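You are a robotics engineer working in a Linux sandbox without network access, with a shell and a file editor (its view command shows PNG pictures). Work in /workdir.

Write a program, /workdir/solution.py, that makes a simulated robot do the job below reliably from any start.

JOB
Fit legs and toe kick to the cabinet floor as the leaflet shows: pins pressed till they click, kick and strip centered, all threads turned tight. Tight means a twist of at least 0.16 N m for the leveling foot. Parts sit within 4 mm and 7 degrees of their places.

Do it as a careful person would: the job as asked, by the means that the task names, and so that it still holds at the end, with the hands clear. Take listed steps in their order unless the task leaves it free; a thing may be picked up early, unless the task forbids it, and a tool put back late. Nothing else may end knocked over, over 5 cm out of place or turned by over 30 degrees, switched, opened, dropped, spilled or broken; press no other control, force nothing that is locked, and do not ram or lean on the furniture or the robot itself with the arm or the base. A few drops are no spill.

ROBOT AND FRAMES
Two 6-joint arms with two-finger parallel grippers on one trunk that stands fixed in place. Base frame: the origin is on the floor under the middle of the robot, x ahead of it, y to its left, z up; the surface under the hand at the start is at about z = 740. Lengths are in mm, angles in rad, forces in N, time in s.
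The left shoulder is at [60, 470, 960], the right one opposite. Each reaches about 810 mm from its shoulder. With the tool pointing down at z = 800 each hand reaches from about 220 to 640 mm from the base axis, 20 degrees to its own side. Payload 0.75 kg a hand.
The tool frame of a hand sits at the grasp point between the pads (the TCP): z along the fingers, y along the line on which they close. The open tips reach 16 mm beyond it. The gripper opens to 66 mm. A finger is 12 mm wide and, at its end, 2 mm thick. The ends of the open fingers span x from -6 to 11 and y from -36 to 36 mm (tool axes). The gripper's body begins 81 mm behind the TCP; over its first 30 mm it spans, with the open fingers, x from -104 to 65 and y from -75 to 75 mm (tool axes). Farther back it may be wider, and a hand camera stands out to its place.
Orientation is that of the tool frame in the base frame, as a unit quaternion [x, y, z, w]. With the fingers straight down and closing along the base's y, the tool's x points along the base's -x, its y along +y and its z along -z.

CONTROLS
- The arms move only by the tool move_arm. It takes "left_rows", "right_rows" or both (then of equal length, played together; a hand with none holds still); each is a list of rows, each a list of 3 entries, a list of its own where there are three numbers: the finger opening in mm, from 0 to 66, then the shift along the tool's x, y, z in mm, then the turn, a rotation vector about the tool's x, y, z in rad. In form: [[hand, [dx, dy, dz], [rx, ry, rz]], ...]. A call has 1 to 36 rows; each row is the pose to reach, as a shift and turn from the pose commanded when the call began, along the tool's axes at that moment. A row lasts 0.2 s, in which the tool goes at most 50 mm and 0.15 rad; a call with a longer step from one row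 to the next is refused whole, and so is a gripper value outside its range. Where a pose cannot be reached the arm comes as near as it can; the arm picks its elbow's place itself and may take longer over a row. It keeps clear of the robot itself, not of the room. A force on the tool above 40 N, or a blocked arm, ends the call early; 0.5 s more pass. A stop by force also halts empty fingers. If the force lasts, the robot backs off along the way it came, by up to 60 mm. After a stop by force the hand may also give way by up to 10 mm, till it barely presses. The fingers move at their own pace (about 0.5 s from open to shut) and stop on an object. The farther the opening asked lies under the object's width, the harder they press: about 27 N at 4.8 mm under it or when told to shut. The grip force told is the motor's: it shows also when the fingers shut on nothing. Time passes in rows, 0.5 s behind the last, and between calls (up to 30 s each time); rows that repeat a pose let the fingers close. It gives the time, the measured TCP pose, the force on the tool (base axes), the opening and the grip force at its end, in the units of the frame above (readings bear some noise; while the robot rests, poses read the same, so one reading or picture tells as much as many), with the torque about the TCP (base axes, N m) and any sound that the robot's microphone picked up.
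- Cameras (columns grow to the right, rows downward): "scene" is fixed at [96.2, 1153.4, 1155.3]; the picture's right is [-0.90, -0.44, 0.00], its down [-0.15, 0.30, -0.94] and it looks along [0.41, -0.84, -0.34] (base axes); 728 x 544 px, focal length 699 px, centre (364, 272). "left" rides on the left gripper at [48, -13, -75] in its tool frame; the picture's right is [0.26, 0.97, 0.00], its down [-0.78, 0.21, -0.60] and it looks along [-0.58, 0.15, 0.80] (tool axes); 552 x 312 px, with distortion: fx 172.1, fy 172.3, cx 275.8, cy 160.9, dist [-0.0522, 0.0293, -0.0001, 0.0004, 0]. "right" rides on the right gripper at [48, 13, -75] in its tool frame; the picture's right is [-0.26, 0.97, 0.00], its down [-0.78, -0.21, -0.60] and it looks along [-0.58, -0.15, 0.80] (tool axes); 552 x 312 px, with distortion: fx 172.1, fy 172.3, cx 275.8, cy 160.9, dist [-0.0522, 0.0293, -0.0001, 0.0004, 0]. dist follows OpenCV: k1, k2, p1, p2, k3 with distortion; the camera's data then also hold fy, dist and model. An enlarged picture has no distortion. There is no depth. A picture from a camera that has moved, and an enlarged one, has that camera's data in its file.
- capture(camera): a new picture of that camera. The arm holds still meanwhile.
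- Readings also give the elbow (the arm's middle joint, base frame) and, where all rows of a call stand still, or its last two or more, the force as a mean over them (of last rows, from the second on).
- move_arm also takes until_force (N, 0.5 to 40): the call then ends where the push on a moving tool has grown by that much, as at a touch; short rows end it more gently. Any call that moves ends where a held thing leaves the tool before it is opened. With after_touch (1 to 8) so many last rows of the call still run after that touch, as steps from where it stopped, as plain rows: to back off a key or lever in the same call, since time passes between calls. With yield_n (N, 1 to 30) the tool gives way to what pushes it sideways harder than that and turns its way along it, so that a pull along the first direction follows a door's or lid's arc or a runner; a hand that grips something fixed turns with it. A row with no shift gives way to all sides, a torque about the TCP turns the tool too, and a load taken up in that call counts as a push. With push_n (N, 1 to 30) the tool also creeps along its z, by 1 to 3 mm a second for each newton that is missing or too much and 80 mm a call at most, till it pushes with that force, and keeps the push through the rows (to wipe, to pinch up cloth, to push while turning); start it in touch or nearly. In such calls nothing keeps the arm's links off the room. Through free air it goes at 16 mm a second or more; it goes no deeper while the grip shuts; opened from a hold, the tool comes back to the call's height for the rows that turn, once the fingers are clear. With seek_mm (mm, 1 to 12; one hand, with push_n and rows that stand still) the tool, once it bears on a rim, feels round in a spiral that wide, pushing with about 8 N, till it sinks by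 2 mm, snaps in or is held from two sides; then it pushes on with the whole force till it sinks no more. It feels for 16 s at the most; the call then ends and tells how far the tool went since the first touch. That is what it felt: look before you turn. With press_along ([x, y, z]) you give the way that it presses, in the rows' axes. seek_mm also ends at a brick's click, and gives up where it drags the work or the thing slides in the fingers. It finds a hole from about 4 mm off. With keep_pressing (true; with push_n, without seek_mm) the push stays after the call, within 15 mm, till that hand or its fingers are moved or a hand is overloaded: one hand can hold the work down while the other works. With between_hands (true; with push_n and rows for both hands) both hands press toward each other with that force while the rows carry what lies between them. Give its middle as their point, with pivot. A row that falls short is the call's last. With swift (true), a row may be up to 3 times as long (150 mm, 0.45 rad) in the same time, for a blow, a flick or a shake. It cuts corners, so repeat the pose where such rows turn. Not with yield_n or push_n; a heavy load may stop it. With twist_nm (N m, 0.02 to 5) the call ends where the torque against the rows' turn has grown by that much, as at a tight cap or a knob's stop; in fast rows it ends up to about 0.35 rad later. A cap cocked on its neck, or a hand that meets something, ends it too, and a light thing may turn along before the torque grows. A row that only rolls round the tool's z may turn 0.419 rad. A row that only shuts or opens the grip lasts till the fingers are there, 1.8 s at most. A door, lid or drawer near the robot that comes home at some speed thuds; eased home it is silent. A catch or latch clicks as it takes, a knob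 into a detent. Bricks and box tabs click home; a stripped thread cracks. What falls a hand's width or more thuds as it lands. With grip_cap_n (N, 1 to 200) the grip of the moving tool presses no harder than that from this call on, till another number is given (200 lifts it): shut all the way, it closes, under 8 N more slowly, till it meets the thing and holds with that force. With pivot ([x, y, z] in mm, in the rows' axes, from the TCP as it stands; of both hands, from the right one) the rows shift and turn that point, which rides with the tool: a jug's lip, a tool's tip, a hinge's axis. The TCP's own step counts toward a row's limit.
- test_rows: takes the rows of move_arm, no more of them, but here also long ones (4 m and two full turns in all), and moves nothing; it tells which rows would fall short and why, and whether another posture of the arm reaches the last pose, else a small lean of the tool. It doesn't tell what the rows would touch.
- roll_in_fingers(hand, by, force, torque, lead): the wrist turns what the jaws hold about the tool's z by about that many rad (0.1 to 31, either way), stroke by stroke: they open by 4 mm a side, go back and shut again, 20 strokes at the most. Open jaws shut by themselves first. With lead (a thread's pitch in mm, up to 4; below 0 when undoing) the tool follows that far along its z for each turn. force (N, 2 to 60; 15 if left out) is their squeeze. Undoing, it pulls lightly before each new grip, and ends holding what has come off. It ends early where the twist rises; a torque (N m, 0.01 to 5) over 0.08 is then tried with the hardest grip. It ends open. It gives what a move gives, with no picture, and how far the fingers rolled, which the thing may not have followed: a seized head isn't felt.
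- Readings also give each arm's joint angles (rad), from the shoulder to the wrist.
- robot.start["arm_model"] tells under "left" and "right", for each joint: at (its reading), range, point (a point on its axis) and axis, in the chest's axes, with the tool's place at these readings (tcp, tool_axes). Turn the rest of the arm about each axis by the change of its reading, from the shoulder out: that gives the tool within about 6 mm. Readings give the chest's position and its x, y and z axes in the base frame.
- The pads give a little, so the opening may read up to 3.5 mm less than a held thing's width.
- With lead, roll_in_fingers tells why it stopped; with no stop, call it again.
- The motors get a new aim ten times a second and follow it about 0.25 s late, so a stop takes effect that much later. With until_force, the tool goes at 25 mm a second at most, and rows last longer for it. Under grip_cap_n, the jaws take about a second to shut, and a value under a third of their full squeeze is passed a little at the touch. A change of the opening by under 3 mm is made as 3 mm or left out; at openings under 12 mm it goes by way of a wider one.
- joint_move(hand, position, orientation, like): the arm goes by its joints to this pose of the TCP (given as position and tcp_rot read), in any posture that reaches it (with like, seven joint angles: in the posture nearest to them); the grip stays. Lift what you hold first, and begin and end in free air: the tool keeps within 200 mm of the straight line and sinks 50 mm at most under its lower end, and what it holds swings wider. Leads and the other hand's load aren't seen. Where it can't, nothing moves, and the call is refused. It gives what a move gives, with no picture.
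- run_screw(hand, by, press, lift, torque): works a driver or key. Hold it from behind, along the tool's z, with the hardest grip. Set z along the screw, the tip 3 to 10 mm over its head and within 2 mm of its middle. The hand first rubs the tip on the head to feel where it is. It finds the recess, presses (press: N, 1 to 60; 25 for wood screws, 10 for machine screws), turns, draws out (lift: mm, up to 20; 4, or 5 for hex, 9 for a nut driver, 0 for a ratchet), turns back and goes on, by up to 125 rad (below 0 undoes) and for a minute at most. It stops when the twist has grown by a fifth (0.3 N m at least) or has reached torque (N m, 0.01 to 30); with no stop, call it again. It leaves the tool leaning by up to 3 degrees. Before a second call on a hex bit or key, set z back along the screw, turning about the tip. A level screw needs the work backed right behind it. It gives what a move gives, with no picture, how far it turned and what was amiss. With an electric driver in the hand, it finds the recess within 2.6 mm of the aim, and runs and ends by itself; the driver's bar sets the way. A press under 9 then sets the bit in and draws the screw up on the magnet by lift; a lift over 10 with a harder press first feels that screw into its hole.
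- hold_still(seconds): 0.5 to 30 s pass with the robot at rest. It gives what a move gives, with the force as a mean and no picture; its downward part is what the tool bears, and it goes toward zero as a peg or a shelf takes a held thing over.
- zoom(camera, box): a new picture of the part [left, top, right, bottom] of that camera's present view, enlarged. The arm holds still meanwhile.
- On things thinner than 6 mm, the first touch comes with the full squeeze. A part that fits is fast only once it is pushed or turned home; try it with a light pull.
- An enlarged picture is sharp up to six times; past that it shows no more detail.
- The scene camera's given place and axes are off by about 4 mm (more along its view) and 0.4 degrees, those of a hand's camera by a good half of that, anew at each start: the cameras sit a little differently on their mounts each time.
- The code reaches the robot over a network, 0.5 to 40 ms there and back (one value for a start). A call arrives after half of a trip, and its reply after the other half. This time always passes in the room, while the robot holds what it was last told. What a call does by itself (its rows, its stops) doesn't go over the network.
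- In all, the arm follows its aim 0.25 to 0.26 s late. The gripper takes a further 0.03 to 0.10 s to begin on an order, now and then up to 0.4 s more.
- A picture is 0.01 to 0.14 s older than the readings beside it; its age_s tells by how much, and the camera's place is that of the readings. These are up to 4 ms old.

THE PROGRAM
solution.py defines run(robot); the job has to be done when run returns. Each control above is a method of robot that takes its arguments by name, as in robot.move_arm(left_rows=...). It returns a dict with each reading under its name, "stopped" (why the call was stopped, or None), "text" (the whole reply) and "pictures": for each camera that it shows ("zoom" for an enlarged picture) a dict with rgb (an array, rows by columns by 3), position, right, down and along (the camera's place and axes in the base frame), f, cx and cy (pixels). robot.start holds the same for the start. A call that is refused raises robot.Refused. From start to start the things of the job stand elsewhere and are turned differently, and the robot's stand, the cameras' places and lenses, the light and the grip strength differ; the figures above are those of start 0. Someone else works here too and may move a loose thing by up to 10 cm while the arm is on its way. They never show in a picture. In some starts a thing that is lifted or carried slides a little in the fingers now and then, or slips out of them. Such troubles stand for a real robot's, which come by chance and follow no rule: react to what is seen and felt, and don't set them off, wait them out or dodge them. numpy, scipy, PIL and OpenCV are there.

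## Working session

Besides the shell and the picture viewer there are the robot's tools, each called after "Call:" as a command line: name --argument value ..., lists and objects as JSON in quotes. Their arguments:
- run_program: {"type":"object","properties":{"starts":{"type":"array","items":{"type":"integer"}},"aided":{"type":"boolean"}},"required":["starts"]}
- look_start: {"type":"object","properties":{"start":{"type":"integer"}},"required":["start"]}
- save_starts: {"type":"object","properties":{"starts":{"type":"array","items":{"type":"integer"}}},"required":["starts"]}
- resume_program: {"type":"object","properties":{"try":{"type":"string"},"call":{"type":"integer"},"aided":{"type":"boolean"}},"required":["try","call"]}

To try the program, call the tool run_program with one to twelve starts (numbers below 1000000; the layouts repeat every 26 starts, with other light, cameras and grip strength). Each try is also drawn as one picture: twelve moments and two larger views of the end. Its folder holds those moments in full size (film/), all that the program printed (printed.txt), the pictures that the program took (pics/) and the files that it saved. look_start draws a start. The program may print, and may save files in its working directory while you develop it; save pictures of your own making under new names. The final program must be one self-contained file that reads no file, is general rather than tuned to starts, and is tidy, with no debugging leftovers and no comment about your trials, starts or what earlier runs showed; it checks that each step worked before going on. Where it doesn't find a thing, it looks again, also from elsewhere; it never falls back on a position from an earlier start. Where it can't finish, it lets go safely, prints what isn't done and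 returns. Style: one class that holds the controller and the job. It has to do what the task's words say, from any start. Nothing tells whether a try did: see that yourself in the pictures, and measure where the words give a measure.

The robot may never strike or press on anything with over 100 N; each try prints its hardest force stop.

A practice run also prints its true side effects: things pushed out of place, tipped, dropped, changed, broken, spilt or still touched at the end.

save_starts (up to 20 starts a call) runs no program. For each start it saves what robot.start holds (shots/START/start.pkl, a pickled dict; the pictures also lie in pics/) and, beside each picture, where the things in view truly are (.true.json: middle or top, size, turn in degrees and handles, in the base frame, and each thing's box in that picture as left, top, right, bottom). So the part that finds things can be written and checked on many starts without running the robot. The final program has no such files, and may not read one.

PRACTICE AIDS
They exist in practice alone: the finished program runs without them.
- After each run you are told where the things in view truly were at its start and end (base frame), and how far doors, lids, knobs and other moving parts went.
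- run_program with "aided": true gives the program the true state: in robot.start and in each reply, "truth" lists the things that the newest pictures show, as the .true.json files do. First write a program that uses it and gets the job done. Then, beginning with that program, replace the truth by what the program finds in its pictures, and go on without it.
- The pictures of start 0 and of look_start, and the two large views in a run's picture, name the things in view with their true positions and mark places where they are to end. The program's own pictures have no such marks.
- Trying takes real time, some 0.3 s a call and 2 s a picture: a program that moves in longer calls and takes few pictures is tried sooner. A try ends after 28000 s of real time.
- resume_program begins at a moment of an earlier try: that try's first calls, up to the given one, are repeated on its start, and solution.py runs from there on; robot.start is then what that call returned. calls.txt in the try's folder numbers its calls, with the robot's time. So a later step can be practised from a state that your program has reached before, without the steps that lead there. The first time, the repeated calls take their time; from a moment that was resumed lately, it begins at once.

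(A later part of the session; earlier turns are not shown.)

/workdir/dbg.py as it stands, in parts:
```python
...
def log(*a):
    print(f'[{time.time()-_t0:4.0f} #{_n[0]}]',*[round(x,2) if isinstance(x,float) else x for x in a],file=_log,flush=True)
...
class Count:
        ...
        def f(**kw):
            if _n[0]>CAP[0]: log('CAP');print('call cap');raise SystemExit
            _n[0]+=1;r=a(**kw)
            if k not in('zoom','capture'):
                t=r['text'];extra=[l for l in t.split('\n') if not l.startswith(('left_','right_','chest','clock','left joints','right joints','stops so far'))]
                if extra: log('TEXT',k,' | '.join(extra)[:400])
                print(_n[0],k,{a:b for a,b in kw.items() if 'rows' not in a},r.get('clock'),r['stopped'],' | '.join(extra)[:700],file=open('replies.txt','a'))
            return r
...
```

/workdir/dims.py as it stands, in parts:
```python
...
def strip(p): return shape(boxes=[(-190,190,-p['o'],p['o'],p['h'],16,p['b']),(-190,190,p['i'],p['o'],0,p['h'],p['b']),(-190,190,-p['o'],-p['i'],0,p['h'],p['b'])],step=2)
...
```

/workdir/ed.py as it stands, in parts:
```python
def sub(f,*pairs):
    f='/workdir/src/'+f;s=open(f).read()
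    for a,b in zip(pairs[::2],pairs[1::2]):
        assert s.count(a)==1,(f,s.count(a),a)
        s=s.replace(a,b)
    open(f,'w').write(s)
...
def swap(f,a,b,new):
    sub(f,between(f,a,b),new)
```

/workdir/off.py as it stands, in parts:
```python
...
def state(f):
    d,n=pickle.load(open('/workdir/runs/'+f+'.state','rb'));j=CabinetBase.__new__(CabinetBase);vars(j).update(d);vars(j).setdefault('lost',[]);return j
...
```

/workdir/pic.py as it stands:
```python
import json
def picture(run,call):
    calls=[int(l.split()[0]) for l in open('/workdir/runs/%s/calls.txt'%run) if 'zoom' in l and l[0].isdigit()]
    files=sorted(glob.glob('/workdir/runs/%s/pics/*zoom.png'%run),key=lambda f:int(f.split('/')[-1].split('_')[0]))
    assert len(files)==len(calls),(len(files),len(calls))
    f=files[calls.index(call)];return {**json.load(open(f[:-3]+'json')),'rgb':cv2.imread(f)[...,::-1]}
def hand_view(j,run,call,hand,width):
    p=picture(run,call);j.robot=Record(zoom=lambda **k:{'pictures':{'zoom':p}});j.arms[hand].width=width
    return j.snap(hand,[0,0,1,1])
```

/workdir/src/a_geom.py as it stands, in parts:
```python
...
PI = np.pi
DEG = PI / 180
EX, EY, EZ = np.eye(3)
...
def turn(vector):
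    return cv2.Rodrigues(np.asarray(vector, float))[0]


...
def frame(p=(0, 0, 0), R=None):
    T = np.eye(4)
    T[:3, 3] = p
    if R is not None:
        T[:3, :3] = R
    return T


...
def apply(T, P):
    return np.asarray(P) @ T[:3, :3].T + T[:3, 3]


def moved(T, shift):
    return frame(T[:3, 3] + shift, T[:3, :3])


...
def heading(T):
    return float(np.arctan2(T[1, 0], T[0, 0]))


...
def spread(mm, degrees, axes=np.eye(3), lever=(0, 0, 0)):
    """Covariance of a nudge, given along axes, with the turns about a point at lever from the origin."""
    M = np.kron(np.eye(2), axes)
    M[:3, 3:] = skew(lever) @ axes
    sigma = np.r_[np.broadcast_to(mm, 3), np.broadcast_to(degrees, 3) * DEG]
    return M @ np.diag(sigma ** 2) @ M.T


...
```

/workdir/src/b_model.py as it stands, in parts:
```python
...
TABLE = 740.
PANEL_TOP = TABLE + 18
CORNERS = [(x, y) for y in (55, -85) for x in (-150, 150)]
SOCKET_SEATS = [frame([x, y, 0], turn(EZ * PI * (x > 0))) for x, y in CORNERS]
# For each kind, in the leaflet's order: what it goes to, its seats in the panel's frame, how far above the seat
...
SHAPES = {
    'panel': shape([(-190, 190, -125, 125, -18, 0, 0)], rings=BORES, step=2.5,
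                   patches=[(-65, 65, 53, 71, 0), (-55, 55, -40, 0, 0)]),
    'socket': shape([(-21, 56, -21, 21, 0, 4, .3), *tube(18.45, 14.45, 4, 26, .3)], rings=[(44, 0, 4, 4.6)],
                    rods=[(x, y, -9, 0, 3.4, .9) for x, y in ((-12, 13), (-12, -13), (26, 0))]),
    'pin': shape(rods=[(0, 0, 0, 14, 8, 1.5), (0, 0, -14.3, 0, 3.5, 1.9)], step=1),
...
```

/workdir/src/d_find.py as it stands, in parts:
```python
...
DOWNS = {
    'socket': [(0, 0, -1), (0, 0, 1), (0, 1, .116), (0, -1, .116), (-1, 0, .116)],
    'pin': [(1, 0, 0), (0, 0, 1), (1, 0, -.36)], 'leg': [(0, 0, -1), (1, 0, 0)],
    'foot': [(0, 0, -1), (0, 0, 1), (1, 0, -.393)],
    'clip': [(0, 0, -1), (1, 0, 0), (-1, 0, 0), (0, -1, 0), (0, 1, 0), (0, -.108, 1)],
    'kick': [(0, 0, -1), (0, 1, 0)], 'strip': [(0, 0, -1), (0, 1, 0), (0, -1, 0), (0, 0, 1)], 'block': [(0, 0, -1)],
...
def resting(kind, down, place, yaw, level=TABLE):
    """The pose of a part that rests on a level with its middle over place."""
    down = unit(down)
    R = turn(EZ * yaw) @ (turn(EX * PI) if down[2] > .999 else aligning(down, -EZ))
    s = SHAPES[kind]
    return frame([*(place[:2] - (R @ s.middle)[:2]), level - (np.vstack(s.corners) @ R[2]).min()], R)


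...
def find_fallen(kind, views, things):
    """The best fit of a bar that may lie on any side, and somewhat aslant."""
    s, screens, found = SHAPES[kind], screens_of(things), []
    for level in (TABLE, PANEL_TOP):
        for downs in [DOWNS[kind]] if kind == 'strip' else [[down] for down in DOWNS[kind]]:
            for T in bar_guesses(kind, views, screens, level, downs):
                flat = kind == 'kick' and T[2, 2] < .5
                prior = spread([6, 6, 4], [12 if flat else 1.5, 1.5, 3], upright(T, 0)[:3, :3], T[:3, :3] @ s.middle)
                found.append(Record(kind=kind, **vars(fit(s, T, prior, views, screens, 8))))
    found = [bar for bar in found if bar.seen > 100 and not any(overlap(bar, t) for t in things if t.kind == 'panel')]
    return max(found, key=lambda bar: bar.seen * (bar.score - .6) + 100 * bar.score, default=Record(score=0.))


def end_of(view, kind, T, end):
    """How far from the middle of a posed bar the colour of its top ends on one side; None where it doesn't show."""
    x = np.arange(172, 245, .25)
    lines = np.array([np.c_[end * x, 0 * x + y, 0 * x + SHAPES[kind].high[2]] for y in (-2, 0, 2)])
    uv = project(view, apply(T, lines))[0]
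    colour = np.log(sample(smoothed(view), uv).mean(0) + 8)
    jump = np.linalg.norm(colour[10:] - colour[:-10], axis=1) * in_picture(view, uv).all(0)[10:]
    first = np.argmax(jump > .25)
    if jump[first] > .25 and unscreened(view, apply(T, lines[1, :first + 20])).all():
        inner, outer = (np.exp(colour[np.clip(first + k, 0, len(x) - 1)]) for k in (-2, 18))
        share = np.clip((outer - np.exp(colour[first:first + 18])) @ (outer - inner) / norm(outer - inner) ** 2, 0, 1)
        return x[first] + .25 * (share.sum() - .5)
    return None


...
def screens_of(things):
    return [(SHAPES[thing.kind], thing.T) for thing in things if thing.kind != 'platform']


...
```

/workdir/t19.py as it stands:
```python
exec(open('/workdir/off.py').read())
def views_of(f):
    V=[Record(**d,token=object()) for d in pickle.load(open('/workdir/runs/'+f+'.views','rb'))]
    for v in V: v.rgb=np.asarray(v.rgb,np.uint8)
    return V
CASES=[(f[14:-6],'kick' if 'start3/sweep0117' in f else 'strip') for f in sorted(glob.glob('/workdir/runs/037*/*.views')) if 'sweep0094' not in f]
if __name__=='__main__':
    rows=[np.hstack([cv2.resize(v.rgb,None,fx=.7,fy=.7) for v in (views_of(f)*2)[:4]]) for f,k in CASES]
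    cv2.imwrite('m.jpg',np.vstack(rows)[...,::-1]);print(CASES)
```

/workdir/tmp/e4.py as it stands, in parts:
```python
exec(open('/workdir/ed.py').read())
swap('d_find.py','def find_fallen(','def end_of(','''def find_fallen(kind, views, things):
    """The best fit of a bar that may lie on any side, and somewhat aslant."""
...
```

```bash
cd /workdir; cat > /tmp/e1.py <<'EOF'
exec(open('/workdir/ed.py').read())
sub('d_find.py',"""    for level in (TABLE, PANEL_TOP):
""","""    for level in (TABLE, PANEL_TOP, FOOT_TOP)[:3 if kind == 'strip' else 2]:
""",
"def end_of(",'''def side_up(T, view, screens):
    """The fit of a strip near T with that side up which explains the most edges; T's own side where that is in doubt."""
    s, fits = SHAPES['strip'], []
    for k in range(4):
        P = T @ frame(s.middle, turn(EX * k * PI / 2)) @ frame(-s.middle)
        P = moved(P, EZ * (apply(T, np.vstack(s.corners))[:, 2].min() - apply(P, np.vstack(s.corners))[:, 2].min()))
        found = fit(s, P, spread([5, 5, .1], [.03, .03, 5], lever=P[:3, :3] @ s.middle), [view], screens, view.f / 35)
        fits.append((found.seen * (found.score - .55) * (1 if k else 1.3), found))
    return max(fits, key=lambda pair: pair[0])[1]


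def end_of(''')
sub('b_model.py',"PANEL_TOP = TABLE + 18\n","PANEL_TOP = TABLE + 18\nFOOT_TOP = PANEL_TOP + 118\n")
EOF
python3 /tmp/e1.py; cat > t25.py <<'EOF'
exec(open('/workdir/t19.py').read().split("CASES")[0]);exec(open('/workdir/pic.py').read());import re
s=SHAPES['strip'];_f=fit
def fit(*a,**k):
    r=_f(*a,**k);R.append('%d(%.2f)'%(r.seen*(r.score-.55),r.score));return r
R=[]
run='039_start12';j=state(run+'/sweep0890');V=views_of(run+'/sweep0890');sc=screens_of(j.things)
T0=find_fallen('strip',V,j.things).T
for call,T in ((893,T0),(910,resting('strip',(0,0,-1),np.array([344,200]),177*DEG,876))):
    v=hand_view(j,run,call,'left',44);R=[];f=side_up(T,v,sc);print(call,R,f.T[2,:3],apply(f.T,s.middle))
j=state(run+'/sweep0914');f=find_fallen('strip',views_of(run+'/sweep0914'),j.things);print('trestle',f.score,f.T[2,:3],apply(f.T,s.middle),heading(f.T)/DEG)
R=[];f=side_up(f.T,hand_view(j,run,910,'left',44),sc);print(R,f.T[2,:3],apply(f.T,s.middle))
for n in (13,20,21,22,11,12,43,44):
    run='039_start%d'%n;L=open('/workdir/runs/%s/log.txt'%run).read()
    for k,m in enumerate(re.finditer(r'PICK strip.*?\] (left|right).*\n.*#(\d+)\]   fit strip',L)):
        if k>1: break
        j=state(run+('/foot3' if 'STEP strip' not in L[:m.start()] else '/kick0'));t=[t for t in j.things if t.kind=='strip'][0]
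        v=hand_view(j,run,int(m[2]),m[1],44);R=[];f=side_up(t.T,v,screens_of(o for o in j.things if o is not t));print(n,m[2],R,f.T[2,2].round())
EOF
python3 t25.py
```

```text
893 ['47(0.77)', '-7(0.51)', '30(0.75)', '5(0.59)'] [0.  1.  0.1] [357.7  44.7 767.2]
910 ['-55(0.18)', '-36(0.22)', '-92(0.18)', '-36(0.21)'] [-0.  1. -0.] [347.9 195.8 885.6]
trestle 0.7620826536759513 [-0.  1. -0.] [335.1 192.1 884.4] 171.70911754739134
['54(0.77)', '-29(0.43)', '44(0.81)', '-15(0.46)'] [-0.  1. -0.] [340.6 191.8 884.5]
13 904 ['53(0.91)', '-6(0.51)', '-9(0.51)', '6(0.60)'] 1.0
13 960 ['37(0.82)', '-27(0.39)', '-29(0.44)', '-9(0.48)'] 1.0
20 773 ['39(0.84)', '-7(0.52)', '-23(0.46)', '-4(0.53)'] 1.0
20 813 ['42(0.89)', '-5(0.52)', '-19(0.47)', '-27(0.42)'] 1.0
21 862 ['34(0.91)', '-46(0.33)', '-29(0.41)', '-17(0.44)'] 1.0
22 772 ['67(0.92)', '-33(0.42)', '1(0.56)', '9(0.60)'] 1.0
22 886 ['30(0.87)', '-23(0.41)', '-46(0.32)', '-44(0.32)'] 1.0
11 814 ['33(0.91)', '-17(0.43)', '-33(0.39)', '-13(0.45)'] 1.0
12 830 ['77(0.94)', '23(0.63)', '2(0.56)', '-2(0.54)'] 1.0
12 880 ['58(0.91)', '5(0.58)', '-5(0.53)', '15(0.61)'] 1.0
43 824 ['60(0.89)', '0(0.55)', '-3(0.54)', '8(0.60)'] 1.0
43 874 ['31(0.76)', '-1(0.54)', '-22(0.45)', '-1(0.54)'] 1.0
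44 939 ['62(0.88)', '-1(0.55)', '-7(0.53)', '21(0.66)'] 1.0
44 1009 ['32(0.80)', '-2(0.53)', '-20(0.46)', '1(0.56)'] 1.0
```

```bash
cd /workdir; cat > /tmp/e1.py <<'EOF'
exec(open('/workdir/ed.py').read())
swap('d_find.py',"def side_up(","def end_of(",'''def side_up(T, view, screens):
    """The fit of a strip near T with that side up which explains the most edges; T's own side where that is in doubt."""
    s, fits = SHAPES['strip'], []
    middle = apply(T, s.middle)
    level = min(LEVELS, key=lambda z: abs(z + 9 - middle[2]))
    for down in DOWNS['strip']:
        P = resting('strip', down, middle, heading(T), level)
        found = fit(s, P, spread([5, 5, .3], [.1, .1, 5], lever=P[:3, :3] @ s.middle), [view], screens, view.f / 35)
        fits.append((found.seen * (found.score - .55) * (1.3 if T[2, :3] @ down < -.7 else 1), found))
    return max(fits, key=lambda pair: pair[0])[1]


''')
sub('d_find.py',"(TABLE, PANEL_TOP, FOOT_TOP)[:3","LEVELS[:3")
sub('b_model.py',"FOOT_TOP = PANEL_TOP + 118\n","FOOT_TOP = PANEL_TOP + 118\nLEVELS = (TABLE, PANEL_TOP, FOOT_TOP)\n")
EOF
python3 /tmp/e1.py; python3 t25.py
```

```text
893 ['42(0.78)', '44(0.80)', '37(0.69)', '82(0.83)'] [ 0.  0. -1.] [360.4  52.8 766.1]
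910 ['-53(0.19)', '-36(0.21)', '-36(0.21)', '-91(0.18)'] [-0.  1. -0.] [347.8 195.7 885.6]
trestle 0.7620826536759513 [-0.  1. -0.] [335.1 192.1 884.4] 171.70911754739134
['-26(0.39)', '35(0.78)', '50(0.77)', '-21(0.45)'] [-0.  1.  0.] [346.2 190.8 885.8]
13 904 ['53(0.91)', '6(0.60)', '-6(0.51)', '-25(0.43)'] 1.0
13 960 ['38(0.82)', '-9(0.48)', '-27(0.39)', '-28(0.44)'] 1.0
20 773 ['39(0.84)', '-2(0.54)', '-5(0.53)', '-22(0.46)'] 1.0
20 813 ['42(0.89)', '-31(0.41)', '-6(0.52)', '-19(0.47)'] 1.0
21 862 ['34(0.91)', '-18(0.44)', '-46(0.33)', '-29(0.41)'] 1.0
22 772 ['67(0.92)', '11(0.61)', '-40(0.40)', '1(0.56)'] 1.0
22 886 ['30(0.87)', '-52(0.31)', '-24(0.41)', '-29(0.41)'] 1.0
11 814 ['33(0.91)', '-13(0.45)', '-18(0.42)', '-33(0.39)'] 1.0
12 830 ['77(0.94)', '-3(0.53)', '24(0.63)', '2(0.56)'] 1.0
12 880 ['56(0.90)', '14(0.61)', '6(0.59)', '-5(0.53)'] 1.0
43 824 ['61(0.89)', '8(0.60)', '-1(0.55)', '-2(0.54)'] 1.0
43 874 ['40(0.83)', '4(0.57)', '-4(0.52)', '-13(0.49)'] 1.0
44 939 ['64(0.89)', '24(0.68)', '-1(0.55)', '-5(0.53)'] 1.0
44 1009 ['31(0.79)', '2(0.56)', '-3(0.53)', '-18(0.47)'] 1.0
```

```bash
cd /workdir; ls; wc -l src/*
```

```text
__pycache__
build.sh
calib1.py
calib2.py
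dbg.py
devlib.py
dims.py
dv.py
ed.py
exp.py
explib.py
fing.py
fing2.py
fr2.py
fr3.py
fr4.py
fr5.py
fr6.py
fric.py
lint.py
mkstate.py
mont.py
mv.py
off.py
pic.py
pics
runs
shots
solution.py
src
start0
t1.py
t10.py
t11.py
t12.py
t13.py
t14.py
t15.py
t16.py
t17.py
t18.py
t19.py
t2.py
t20.py
t21.py
t22.py
t23.py
t24.py
t25.py
t3.py
t4.py
t5.py
t6.py
t7.py
t8.py
t9.py
tmp
   197 src/a_geom.py
   160 src/b_model.py
   188 src/c_vis.py
   283 src/d_find.py
   100 src/e_grasp.py
   220 src/f_arm.py
   236 src/g_look.py
   132 src/h_plan.py
   165 src/i_pick.py
   294 src/j_place.py
    93 src/k_screw.py
   140 src/l_job.py
     4 src/z_run.py
  2212 total
```

```bash
cd /workdir; cat src/a_geom.py src/b_model.py
```

```text
"""Fit legs, clips, feet, toe kick and sealing strip to a cabinet floor panel with two arms."""
from functools import lru_cache
from itertools import product
from types import SimpleNamespace as Record

import cv2
import numpy as np
from scipy.optimize import least_squares
from scipy.spatial import ConvexHull
from scipy.spatial.transform import Rotation

PI = np.pi
DEG = PI / 180
EX, EY, EZ = np.eye(3)


# ---------------------------------------------------------------- rigid frames

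def turn(vector):
    return cv2.Rodrigues(np.asarray(vector, float))[0]


def rotvec(R):
    return Rotation.from_matrix(R[:3, :3]).as_rotvec()


def frame(p=(0, 0, 0), R=None):
    T = np.eye(4)
    T[:3, 3] = p
    if R is not None:
        T[:3, :3] = R
    return T


def inv(T):
    return frame(-T[:3, 3] @ T[:3, :3], T[:3, :3].T)


def apply(T, P):
    return np.asarray(P) @ T[:3, :3].T + T[:3, 3]


def moved(T, shift):
    return frame(T[:3, 3] + shift, T[:3, :3])


def nudged(T, x):
    """T shifted by x[:3] and turned about its origin by x[3:], both in the outer axes."""
    return frame(T[:3, 3] + x[:3], turn(x[3:]) @ T[:3, :3])


def gap(A, B):
    """The nudge that takes B to A."""
    return np.r_[A[:3, 3] - B[:3, 3], rotvec(A[:3, :3] @ B[:3, :3].T)]


def unit(v):
    v = np.asarray(v, float)
    return v / np.maximum(np.linalg.norm(v, axis=-1, keepdims=True), 1e-9)


def norm(v):
    return float(np.linalg.norm(v))


def skew(v):
    return np.cross(np.eye(3), v)


def angle_between(a, b):
    return float(np.arccos(np.clip(unit(a) @ unit(b), -1, 1)))


def aligning(a, b):
    """The least rotation that takes direction a to direction b."""
    return turn(unit(np.cross(a, b)) * angle_between(a, b))


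def heading(T):
    return float(np.arctan2(T[1, 0], T[0, 0]))


def upright(T, z):
    """T set level at height z."""
    return frame([*T[:2, 3], z], turn(EZ * heading(T)))


def spread(mm, degrees, axes=np.eye(3), lever=(0, 0, 0)):
    """Covariance of a nudge, given along axes, with the turns about a point at lever from the origin."""
    M = np.kron(np.eye(2), axes)
    M[:3, 3:] = skew(lever) @ axes
    sigma = np.r_[np.broadcast_to(mm, 3), np.broadcast_to(degrees, 3) * DEG]
    return M @ np.diag(sigma ** 2) @ M.T


# ---------------------------------------------------------------- shapes

def shape(boxes=(), rods=(), wedges=(), rings=(), patches=(), step=1.5):
    """Convex solids with sampled edges.

    boxes: x0, x1, y0, y1, z0, z1, edge radius. rods: x, y, z0, z1, radius, edge radius.
    wedges: two level rectangles x0, x1, y0, y1, z. rings: x, y, z, radius of a bore.
    patches: x0, x1, y0, y1, z of a label.
    """
    corners, edges = [], []

    def line(a, b, n1, n2, bevel, flat=False):
        count = max(1, round(norm(b - a) / step))
        for t in (np.arange(count) + .5) / count:
            edges.append([*(a + t * (b - a)), *unit(b - a), *n1, *n2, bevel, flat])

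    def circle(x, y, z, radius, n1, side, bevel, flat=False):
        for a in np.linspace(0, 2 * PI, max(14, round(2 * PI * radius / step)), endpoint=False):
            out = np.array([np.cos(a), np.sin(a), 0])
            edges.append([*([x, y, z] + radius * out), *np.cross(EZ, out), *n1, *(side * out), bevel, flat])

    def face_normal(grid, axis, side):
        face = grid.take(side, axis)
        normal = unit(np.cross(face[1, 1] - face[0, 0], face[1, 0] - face[0, 1]))
        return normal * np.sign(normal @ (face.mean((0, 1)) - grid.mean((0, 1, 2))))

    for low, high, bevel in [((*b[:4], b[4]), (*b[:4], b[5]), b[6]) for b in boxes] + [(*w, 0) for w in wedges]:
        grid = np.array([[[[r[i], r[2 + j], r[4]] for r in (low, high)] for j in (0, 1)] for i in (0, 1)], float)
        corners.append(grid.reshape(8, 3))
        for i, j in ((0, 1), (0, 2), (1, 2)):
            for si, sj in np.ndindex(2, 2):
                line(*grid.take(sj, j).take(si, i), face_normal(grid, i, si), face_normal(grid, j, sj), bevel)
    for x, y, z0, z1, radius, bevel in rods:
        a = np.linspace(0, 2 * PI, 16, endpoint=False)
        corners.append(np.array([[x + radius * np.cos(t), y + radius * np.sin(t), z] for t in a for z in (z0, z1)]))
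        circle(x, y, z0, radius, -EZ, 1, bevel)
        circle(x, y, z1, radius, EZ, 1, bevel)
    for x, y, z, radius in rings:
        circle(x, y, z, radius, EZ, 0, 0, True)
    for x0, x1, y0, y1, z in patches:
        loop = np.array([[x0, y0, z], [x1, y0, z], [x1, y1, z], [x0, y1, z]], float)
        for a, b in zip(loop, np.roll(loop, 1, 0)):
            line(a, b, EZ, 0 * EZ, 0, True)
    planes = [np.unique(ConvexHull(c).equations.round(5), axis=0) for c in corners]
    points = np.vstack(corners)
    s = Record(corners=corners, planes=np.vstack(planes), first=np.cumsum([0] + [len(p) for p in planes[:-1]]),
               rods=rods, step=step, low=points.min(0), high=points.max(0), edges=np.reshape(edges, (-1, 14)))
    s.middle, s.radius = (s.low + s.high) / 2, norm(s.high - s.low) / 2
    p, n1, n2 = s.edges[:, :3], s.edges[:, 6:9], s.edges[:, 9:12]
    filled = sum(distance(s, p + .3 * (a * n1 + b * n2)) < 0 for a in (-1, 1) for b in (-1, 1))
    s.edges[filled != 1, 12] = 0
    s.edges[filled == 3, 6:12] = 0
    s.edges = s.edges[(filled % 2 == 1) | (s.edges[:, 13] > 0)]
    return s


def distance(s, P):
    """Lower bound of the distance from points to a shape; below zero inside it."""
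    return np.maximum.reduceat(P @ s.planes[:, :3].T + s.planes[:, 3], s.first, axis=1).min(1)


def hidden(s, P, eye, skin=.25):
    """Which points the shape hides from the eye (all in the shape's frame)."""
    height = P @ s.planes[:, :3].T + s.planes[:, 3] + skin
    rate = (eye - P) @ s.planes[:, :3].T
    t = -height / np.where(abs(rate) < 1e-9, 1e-9, rate)
    enter = np.maximum.reduceat(np.where(rate <= -1e-9, t, 0), s.first, axis=1)
    leave = np.minimum.reduceat(np.where(rate > -1e-9, t, 1), s.first, axis=1)
    return (np.maximum(enter, 0) < np.minimum(leave, 1)).any(1)


def outline(s, eye):
    """Points, tangents and weights of the edges that a shape shows to an eye in its own frame."""
    e = s.edges
    P, D, n1, n2, bevel = e[:, :3], e[:, 3:6], e[:, 6:9], e[:, 9:12], e[:, 12:13]
    ray = unit(eye - P)
    f1, f2 = (n1 * ray).sum(1), (n2 * ray).sum(1)
    rim = f1 * f2 < 0
    side = unit(np.cross(D, ray))
    side *= np.sign((side * (n1 + n2)).sum(1))[:, None]
    P = P + bevel * (np.where(rim[:, None], side, unit(n1 + n2)) - n1 - n2)
    front = (np.maximum(f1, f2) > .02) | ~n1.any(1)
    weight = np.where(rim | (e[:, 13] > 0), 1, np.where(n1.any(1) & (e[:, 12] < .6), .5, .25))
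    test, P, D, weight = [e[front, :3]], [P[front]], [D[front]], [weight[front]]
    for x, y, z0, z1, radius, bevel in s.rods:
        away = eye[:2] - [x, y]
        if norm(away) > 1.05 * radius:
            z = np.arange(z0 + bevel + .5, z1 - bevel, s.step)
            for a in np.arctan2(away[1], away[0]) + np.arccos(radius / norm(away)) * np.array([-1, 1]):
                P.append(np.c_[np.tile([x + radius * np.cos(a), y + radius * np.sin(a)], (len(z), 1)), z])
                test.append(P[-1])
                D.append(np.tile(EZ, (len(z), 1)))
                weight.append(np.ones(len(z)))
    seen = ~hidden(s, np.vstack(test), eye)
    return np.vstack(P)[seen], np.vstack(D)[seen], np.concatenate(weight)[seen]


def tube(outer, inner, z0, z1, bevel=0):
    """The four walls of a square tube, by its half widths."""
    return [(-outer, outer, inner, outer, z0, z1, bevel), (-outer, outer, -outer, -inner, z0, z1, bevel),
            (inner, outer, -inner, inner, z0, z1, bevel), (-outer, -inner, -inner, inner, z0, z1, bevel)]


# ---------------------------------------------------------------- the things of the job

TABLE = 740.
PANEL_TOP = TABLE + 18
FOOT_TOP = PANEL_TOP + 118
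LEVELS = (TABLE, PANEL_TOP, FOOT_TOP)
CORNERS = [(x, y) for y in (55, -85) for x in (-150, 150)]
SOCKET_SEATS = [frame([x, y, 0], turn(EZ * PI * (x > 0))) for x, y in CORNERS]
# For each kind, in the leaflet's order: what it goes to, its seats in the panel's frame, how far above the seat
# it meets its opening, the height of the point that meets it, the force that takes it down, and how far
# above its seat it may then stay.
FITS = {
    'socket': Record(base='panel', seats=SOCKET_SEATS, entry=9., nose=-9., force=8., slack=4.5),
    'pin': Record(base='socket', seats=[T @ frame([44, 0, 4]) for T in SOCKET_SEATS],
                  entry=14.3, nose=-14.3, force=6., slack=7.5),
    'leg': Record(base='socket', seats=[frame([x, y, 4]) for x, y in CORNERS], entry=22., nose=0., force=4., slack=4.5),
    'clip': Record(base='leg', seats=[frame([x, y, 26]) for x, y in CORNERS[:2]], entry=68., nose=0., force=4., slack=4.5),
    'foot': Record(base='leg', seats=[frame([x, y, 94]) for x, y in CORNERS], entry=12., nose=0., force=3., slack=8.2),
    'kick': Record(base='panel', seats=[frame([0, 89.85, 29.2])], entry=24.8, force=7.),
    'strip': Record(base='panel', seats=[frame([0, 89.85, 97.2])], entry=12., force=7.),
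}
LANES = {'kick': frame([0, 8, 0]), 'strip': frame([0, -30, 0])}
THREAD_PITCH, THREAD_TRAVEL = 2., 5.
BORES = [(side * x, row + y, 0, 3.9) for side in (-1, 1) for row in (55, -85)
         for x, y in ((162, 13), (162, -13), (124, 0), (106, 0))]
SHAPES = {
    'panel': shape([(-190, 190, -125, 125, -18, 0, 0)], rings=BORES, step=2.5,
                   patches=[(-65, 65, 53, 71, 0), (-55, 55, -40, 0, 0)]),
    'socket': shape([(-21, 56, -21, 21, 0, 4, .3), *tube(18.45, 14.45, 4, 26, .3)], rings=[(44, 0, 4, 4.6)],
                    rods=[(x, y, -9, 0, 3.4, .9) for x, y in ((-12, 13), (-12, -13), (26, 0))]),
    'pin': shape(rods=[(0, 0, 0, 14, 8, 1.5), (0, 0, -14.3, 0, 3.5, 1.9)], step=1),
    'leg': shape([(-14, 14, -14, 14, 0, 90, 1)], [(0, 0, 90, 102, 4.4, .5)]),
    'clip': shape([*tube(18.5, 14.45, 0, 24, .3), (-14, 14, 18.5, 28.5, 0, 28, .7),
                   (-14, 14, 28.5, 41.2, 0, 3.2, .2), (-14, 14, 41.2, 45.8, 0, 28, .7)]),
    'foot': shape(rods=[(0, 0, 0, 16.3, 16.6, 0), (0, 0, 16.3, 24, 23, 1)]),
    'kick': shape([(-190, 190, -6, 6, 0, 80, 1)], step=3),
    'strip': shape([(-190, 190, -9.6, 9.6, 12, 16, .9), (-190, 190, 6.5, 9.6, 0, 12, .9),
                    (-190, 190, -9.6, -6.5, 0, 12, .9)], step=3),
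    'block': shape([(-100, 100, -18, 18, 0, 20, 0)], rings=[(x, 0, 20, 4.2) for x in (-75, -25, 25, 75)], step=2.5),
    'stand': shape([(-80, 80, -17, 17, 0, 6, 0), (-80, 80, -17, -6.5, 6, 18, 0), (-80, 80, 6.5, 17, 6, 18, 0)], step=3),
    'leaflet': shape([(0, 3, -206, 206, 0, 295, 0)], step=4),
    'platform': shape([(-300, 172, -700, 700, 0, 835, 0)], [(60, y, 835, 990, 95, 0) for y in (-470, 470)], step=200),
}
LEAFLET_LEAN = turn(EY * 30 * DEG)
BODY = shape([(-30, 30, -77, 77, -108, -76, 0), (-115, -30, -25, 25, -140, -92, 0),
              (30, 65, -30, 30, -105, -68, 0), (-35, 35, -35, 35, -230, -108, 0)], step=14)
PAD_X = 3.
FINGER_TIP = np.array([PAD_X, 0, 16])


@lru_cache(None)
def fingers(opening, grow=0.):
    """Both fingers in the tool frame, thickened by grow."""
    def level(side, x0, x1, thick, z):
        return (PAD_X + x0 - grow, PAD_X + x1 + grow, *sorted(side * np.array([opening / 2, opening / 2 + thick + grow])), z)
    return shape(wedges=[w for side in (-1, 1) for w in (
        (level(side, -22, 21, 25, -50), level(side, -5, 5, 2, 16 + grow)),
        (level(side, -26, 22, 26, -80), level(side, -22, 23, 26, -45)))], step=7)


def finger_tips(opening):
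    tips = shape(wedges=[((PAD_X - 11, PAD_X + 12, *sorted(side * (opening / 2 + np.array([.8, 11.5]))), -14),
                          (PAD_X - 5, PAD_X + 5, *sorted(side * (opening / 2 + np.array([0, 1.7]))), 16))
                         for side in (-1, 1)], step=1)
    tips.edges = tips.edges[tips.edges[:, 2] > -6]
    return tips


def skin_points(s, spacing):
    """Points spread over the edges and faces of a shape."""
    points = [s.edges[:, :3], *s.corners]
    for c in s.corners:
        a, b = c[np.array(np.triu_indices(len(c), 1))[:, ::1 if len(c) == 8 else 5]]
        points += [a + t * (b - a) for t in np.linspace(0, 1, 2 + int(np.ptp(c, axis=0).max() / spacing))]
    points = np.vstack(points)
    return points[np.unique(np.round(points / spacing), axis=0, return_index=True)[1]]


@lru_cache(None)
def hand_points(opening):
    jaws = fingers(opening)
    return np.vstack([skin_points(BODY, 16), *BODY.corners, skin_points(jaws, 7), *jaws.corners])


@lru_cache(None)
def part_points(kind):
    s = SHAPES[kind]
    return np.vstack([skin_points(s, 7 if s.radius < 100 else 12), *s.corners])


# ---------------------------------------------------------------- arm kinematics

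SIDE = {'left': 1, 'right': -1}
OTHER = {'left': 'right', 'right': 'left'}
UPPER_ARM, FOREARM, HAND, ELBOW_SET = np.hypot(300, 59.55), 300., 199.8, np.arctan2(59.55, 300)
LOWEST_JOINTS = np.array([-2., -1.2, .33, -2.3, .25, -2.9])
HIGHEST_JOINTS = np.array([2., 1.21, 3., 2.3, 2.1, 2.9])
PLAY = np.array([2.7, 6.3, 7, 3, 3.5, 2.5]) / 1000
PLAY_UNDER_WEIGHT = np.array([0, .9, 0, 0, 0, 0]) / 1000
SAG = np.array([0, -2.3, -2.2, -12, -6, 0]) / 1000
STIFFNESS = np.array([55., 265, 250, 25, 90, 10])
MIDDLE_JOINTS = np.array([.6, .4, 1.5, 0, 1.2, .5])


def shoulder(hand):
    return np.array([60., 470. * SIDE[hand], 960.])


def chain(hand, q):
    """Tool pose, joint axes and points on them, for joint angles q."""
    mirror = -SIDE[hand]
    base = turn(EZ * mirror * q[0])
    arm = base @ turn(EY * (q[1] + q[2] - PI / 2))
    rolled = arm @ turn(EX * mirror * q[3])
    R = rolled @ turn(EY * q[4]) @ turn(EX * mirror * q[5]) @ turn(EY * PI / 2)
    root = shoulder(hand)
    elbow = root + base @ [np.sin(q[1] + ELBOW_SET), 0, np.cos(q[1] + ELBOW_SET)] * UPPER_ARM
    wrist = elbow + arm[:, 0] * FOREARM
    axes = np.array([mirror * EZ, base[:, 1], base[:, 1], mirror * arm[:, 0], rolled[:, 1], mirror * R[:, 2]])
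    return frame(wrist + R[:, 2] * HAND, R), axes, np.array([root, root, elbow, wrist, wrist, wrist])


def forward(hand, q):
    return chain(hand, q)[0]


def inverse(hand, T):
    """Joint angles for tool poses with the elbow up; beyond reach the arm is left stretched."""
    mirror = -SIDE[hand]
    x, y, z = np.moveaxis(T[..., :3, 3] - T[..., :3, 2] * HAND - shoulder(hand), -1, 0)
    d = np.clip(np.sqrt(x * x + y * y + z * z), 50, UPPER_ARM + FOREARM - 1e-6)
    swing = np.arctan2(y, x)
    rise = np.arccos((UPPER_ARM ** 2 + d * d - FOREARM ** 2) / (2 * UPPER_ARM * d))
    bend = np.arccos((d * d - UPPER_ARM ** 2 - FOREARM ** 2) / (2 * UPPER_ARM * FOREARM))
    q1, q2 = np.arctan2(np.hypot(x, y), z) - rise - ELBOW_SET, bend + ELBOW_SET
    c, s, cp, sp = np.cos(swing), np.sin(swing), np.sin(q1 + q2), -np.cos(q1 + q2)
    axes = np.moveaxis(np.array([[c * cp, s * cp, -sp], [-s, c, 0 * c], [c * sp, s * sp, cp]]), (0, 1), (-2, -1))
    M = axes @ T[..., :3, :3]
    return np.stack([mirror * swing, q1, q2, mirror * np.arctan2(M[..., 1, 2], -M[..., 2, 2]),
                     np.arccos(np.clip(M[..., 0, 2], -1, 1)), mirror * np.arctan2(M[..., 0, 1], -M[..., 0, 0])], -1)


def weight_on(hand, q):
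    """The torque of the arm's own weight on each joint, to scale."""
    T, axes, points = chain(hand, q)
    masses = ((points[1] + points[2]) / 2, (points[2] + points[3]) / 2, T[:3, 3] - 120 * T[:3, 2])
    return sum(((c - points)[:, 1::-1] * axes[:, :2] * [-1, 1]).sum(1) * (np.arange(6) <= last)
               for c, last in zip(masses, (1, 2, 4))) / 110


def joint_error(hand, q, error):
    """True minus read joint angles; error holds offsets, gains and sag under the arm's weight."""
    return error[:6] + error[6:12] * (q - MIDDLE_JOINTS) + error[12:18] * weight_on(hand, q)


def pointing(yaw, tilt=0., roll=0.):
    """Tool axes: fingers down, turned by yaw, their tips swung forward by tilt and to the left by roll."""
    return turn(EZ * yaw) @ turn(-EY * tilt) @ turn(EX * roll) @ np.diag([-1., 1, -1])
```

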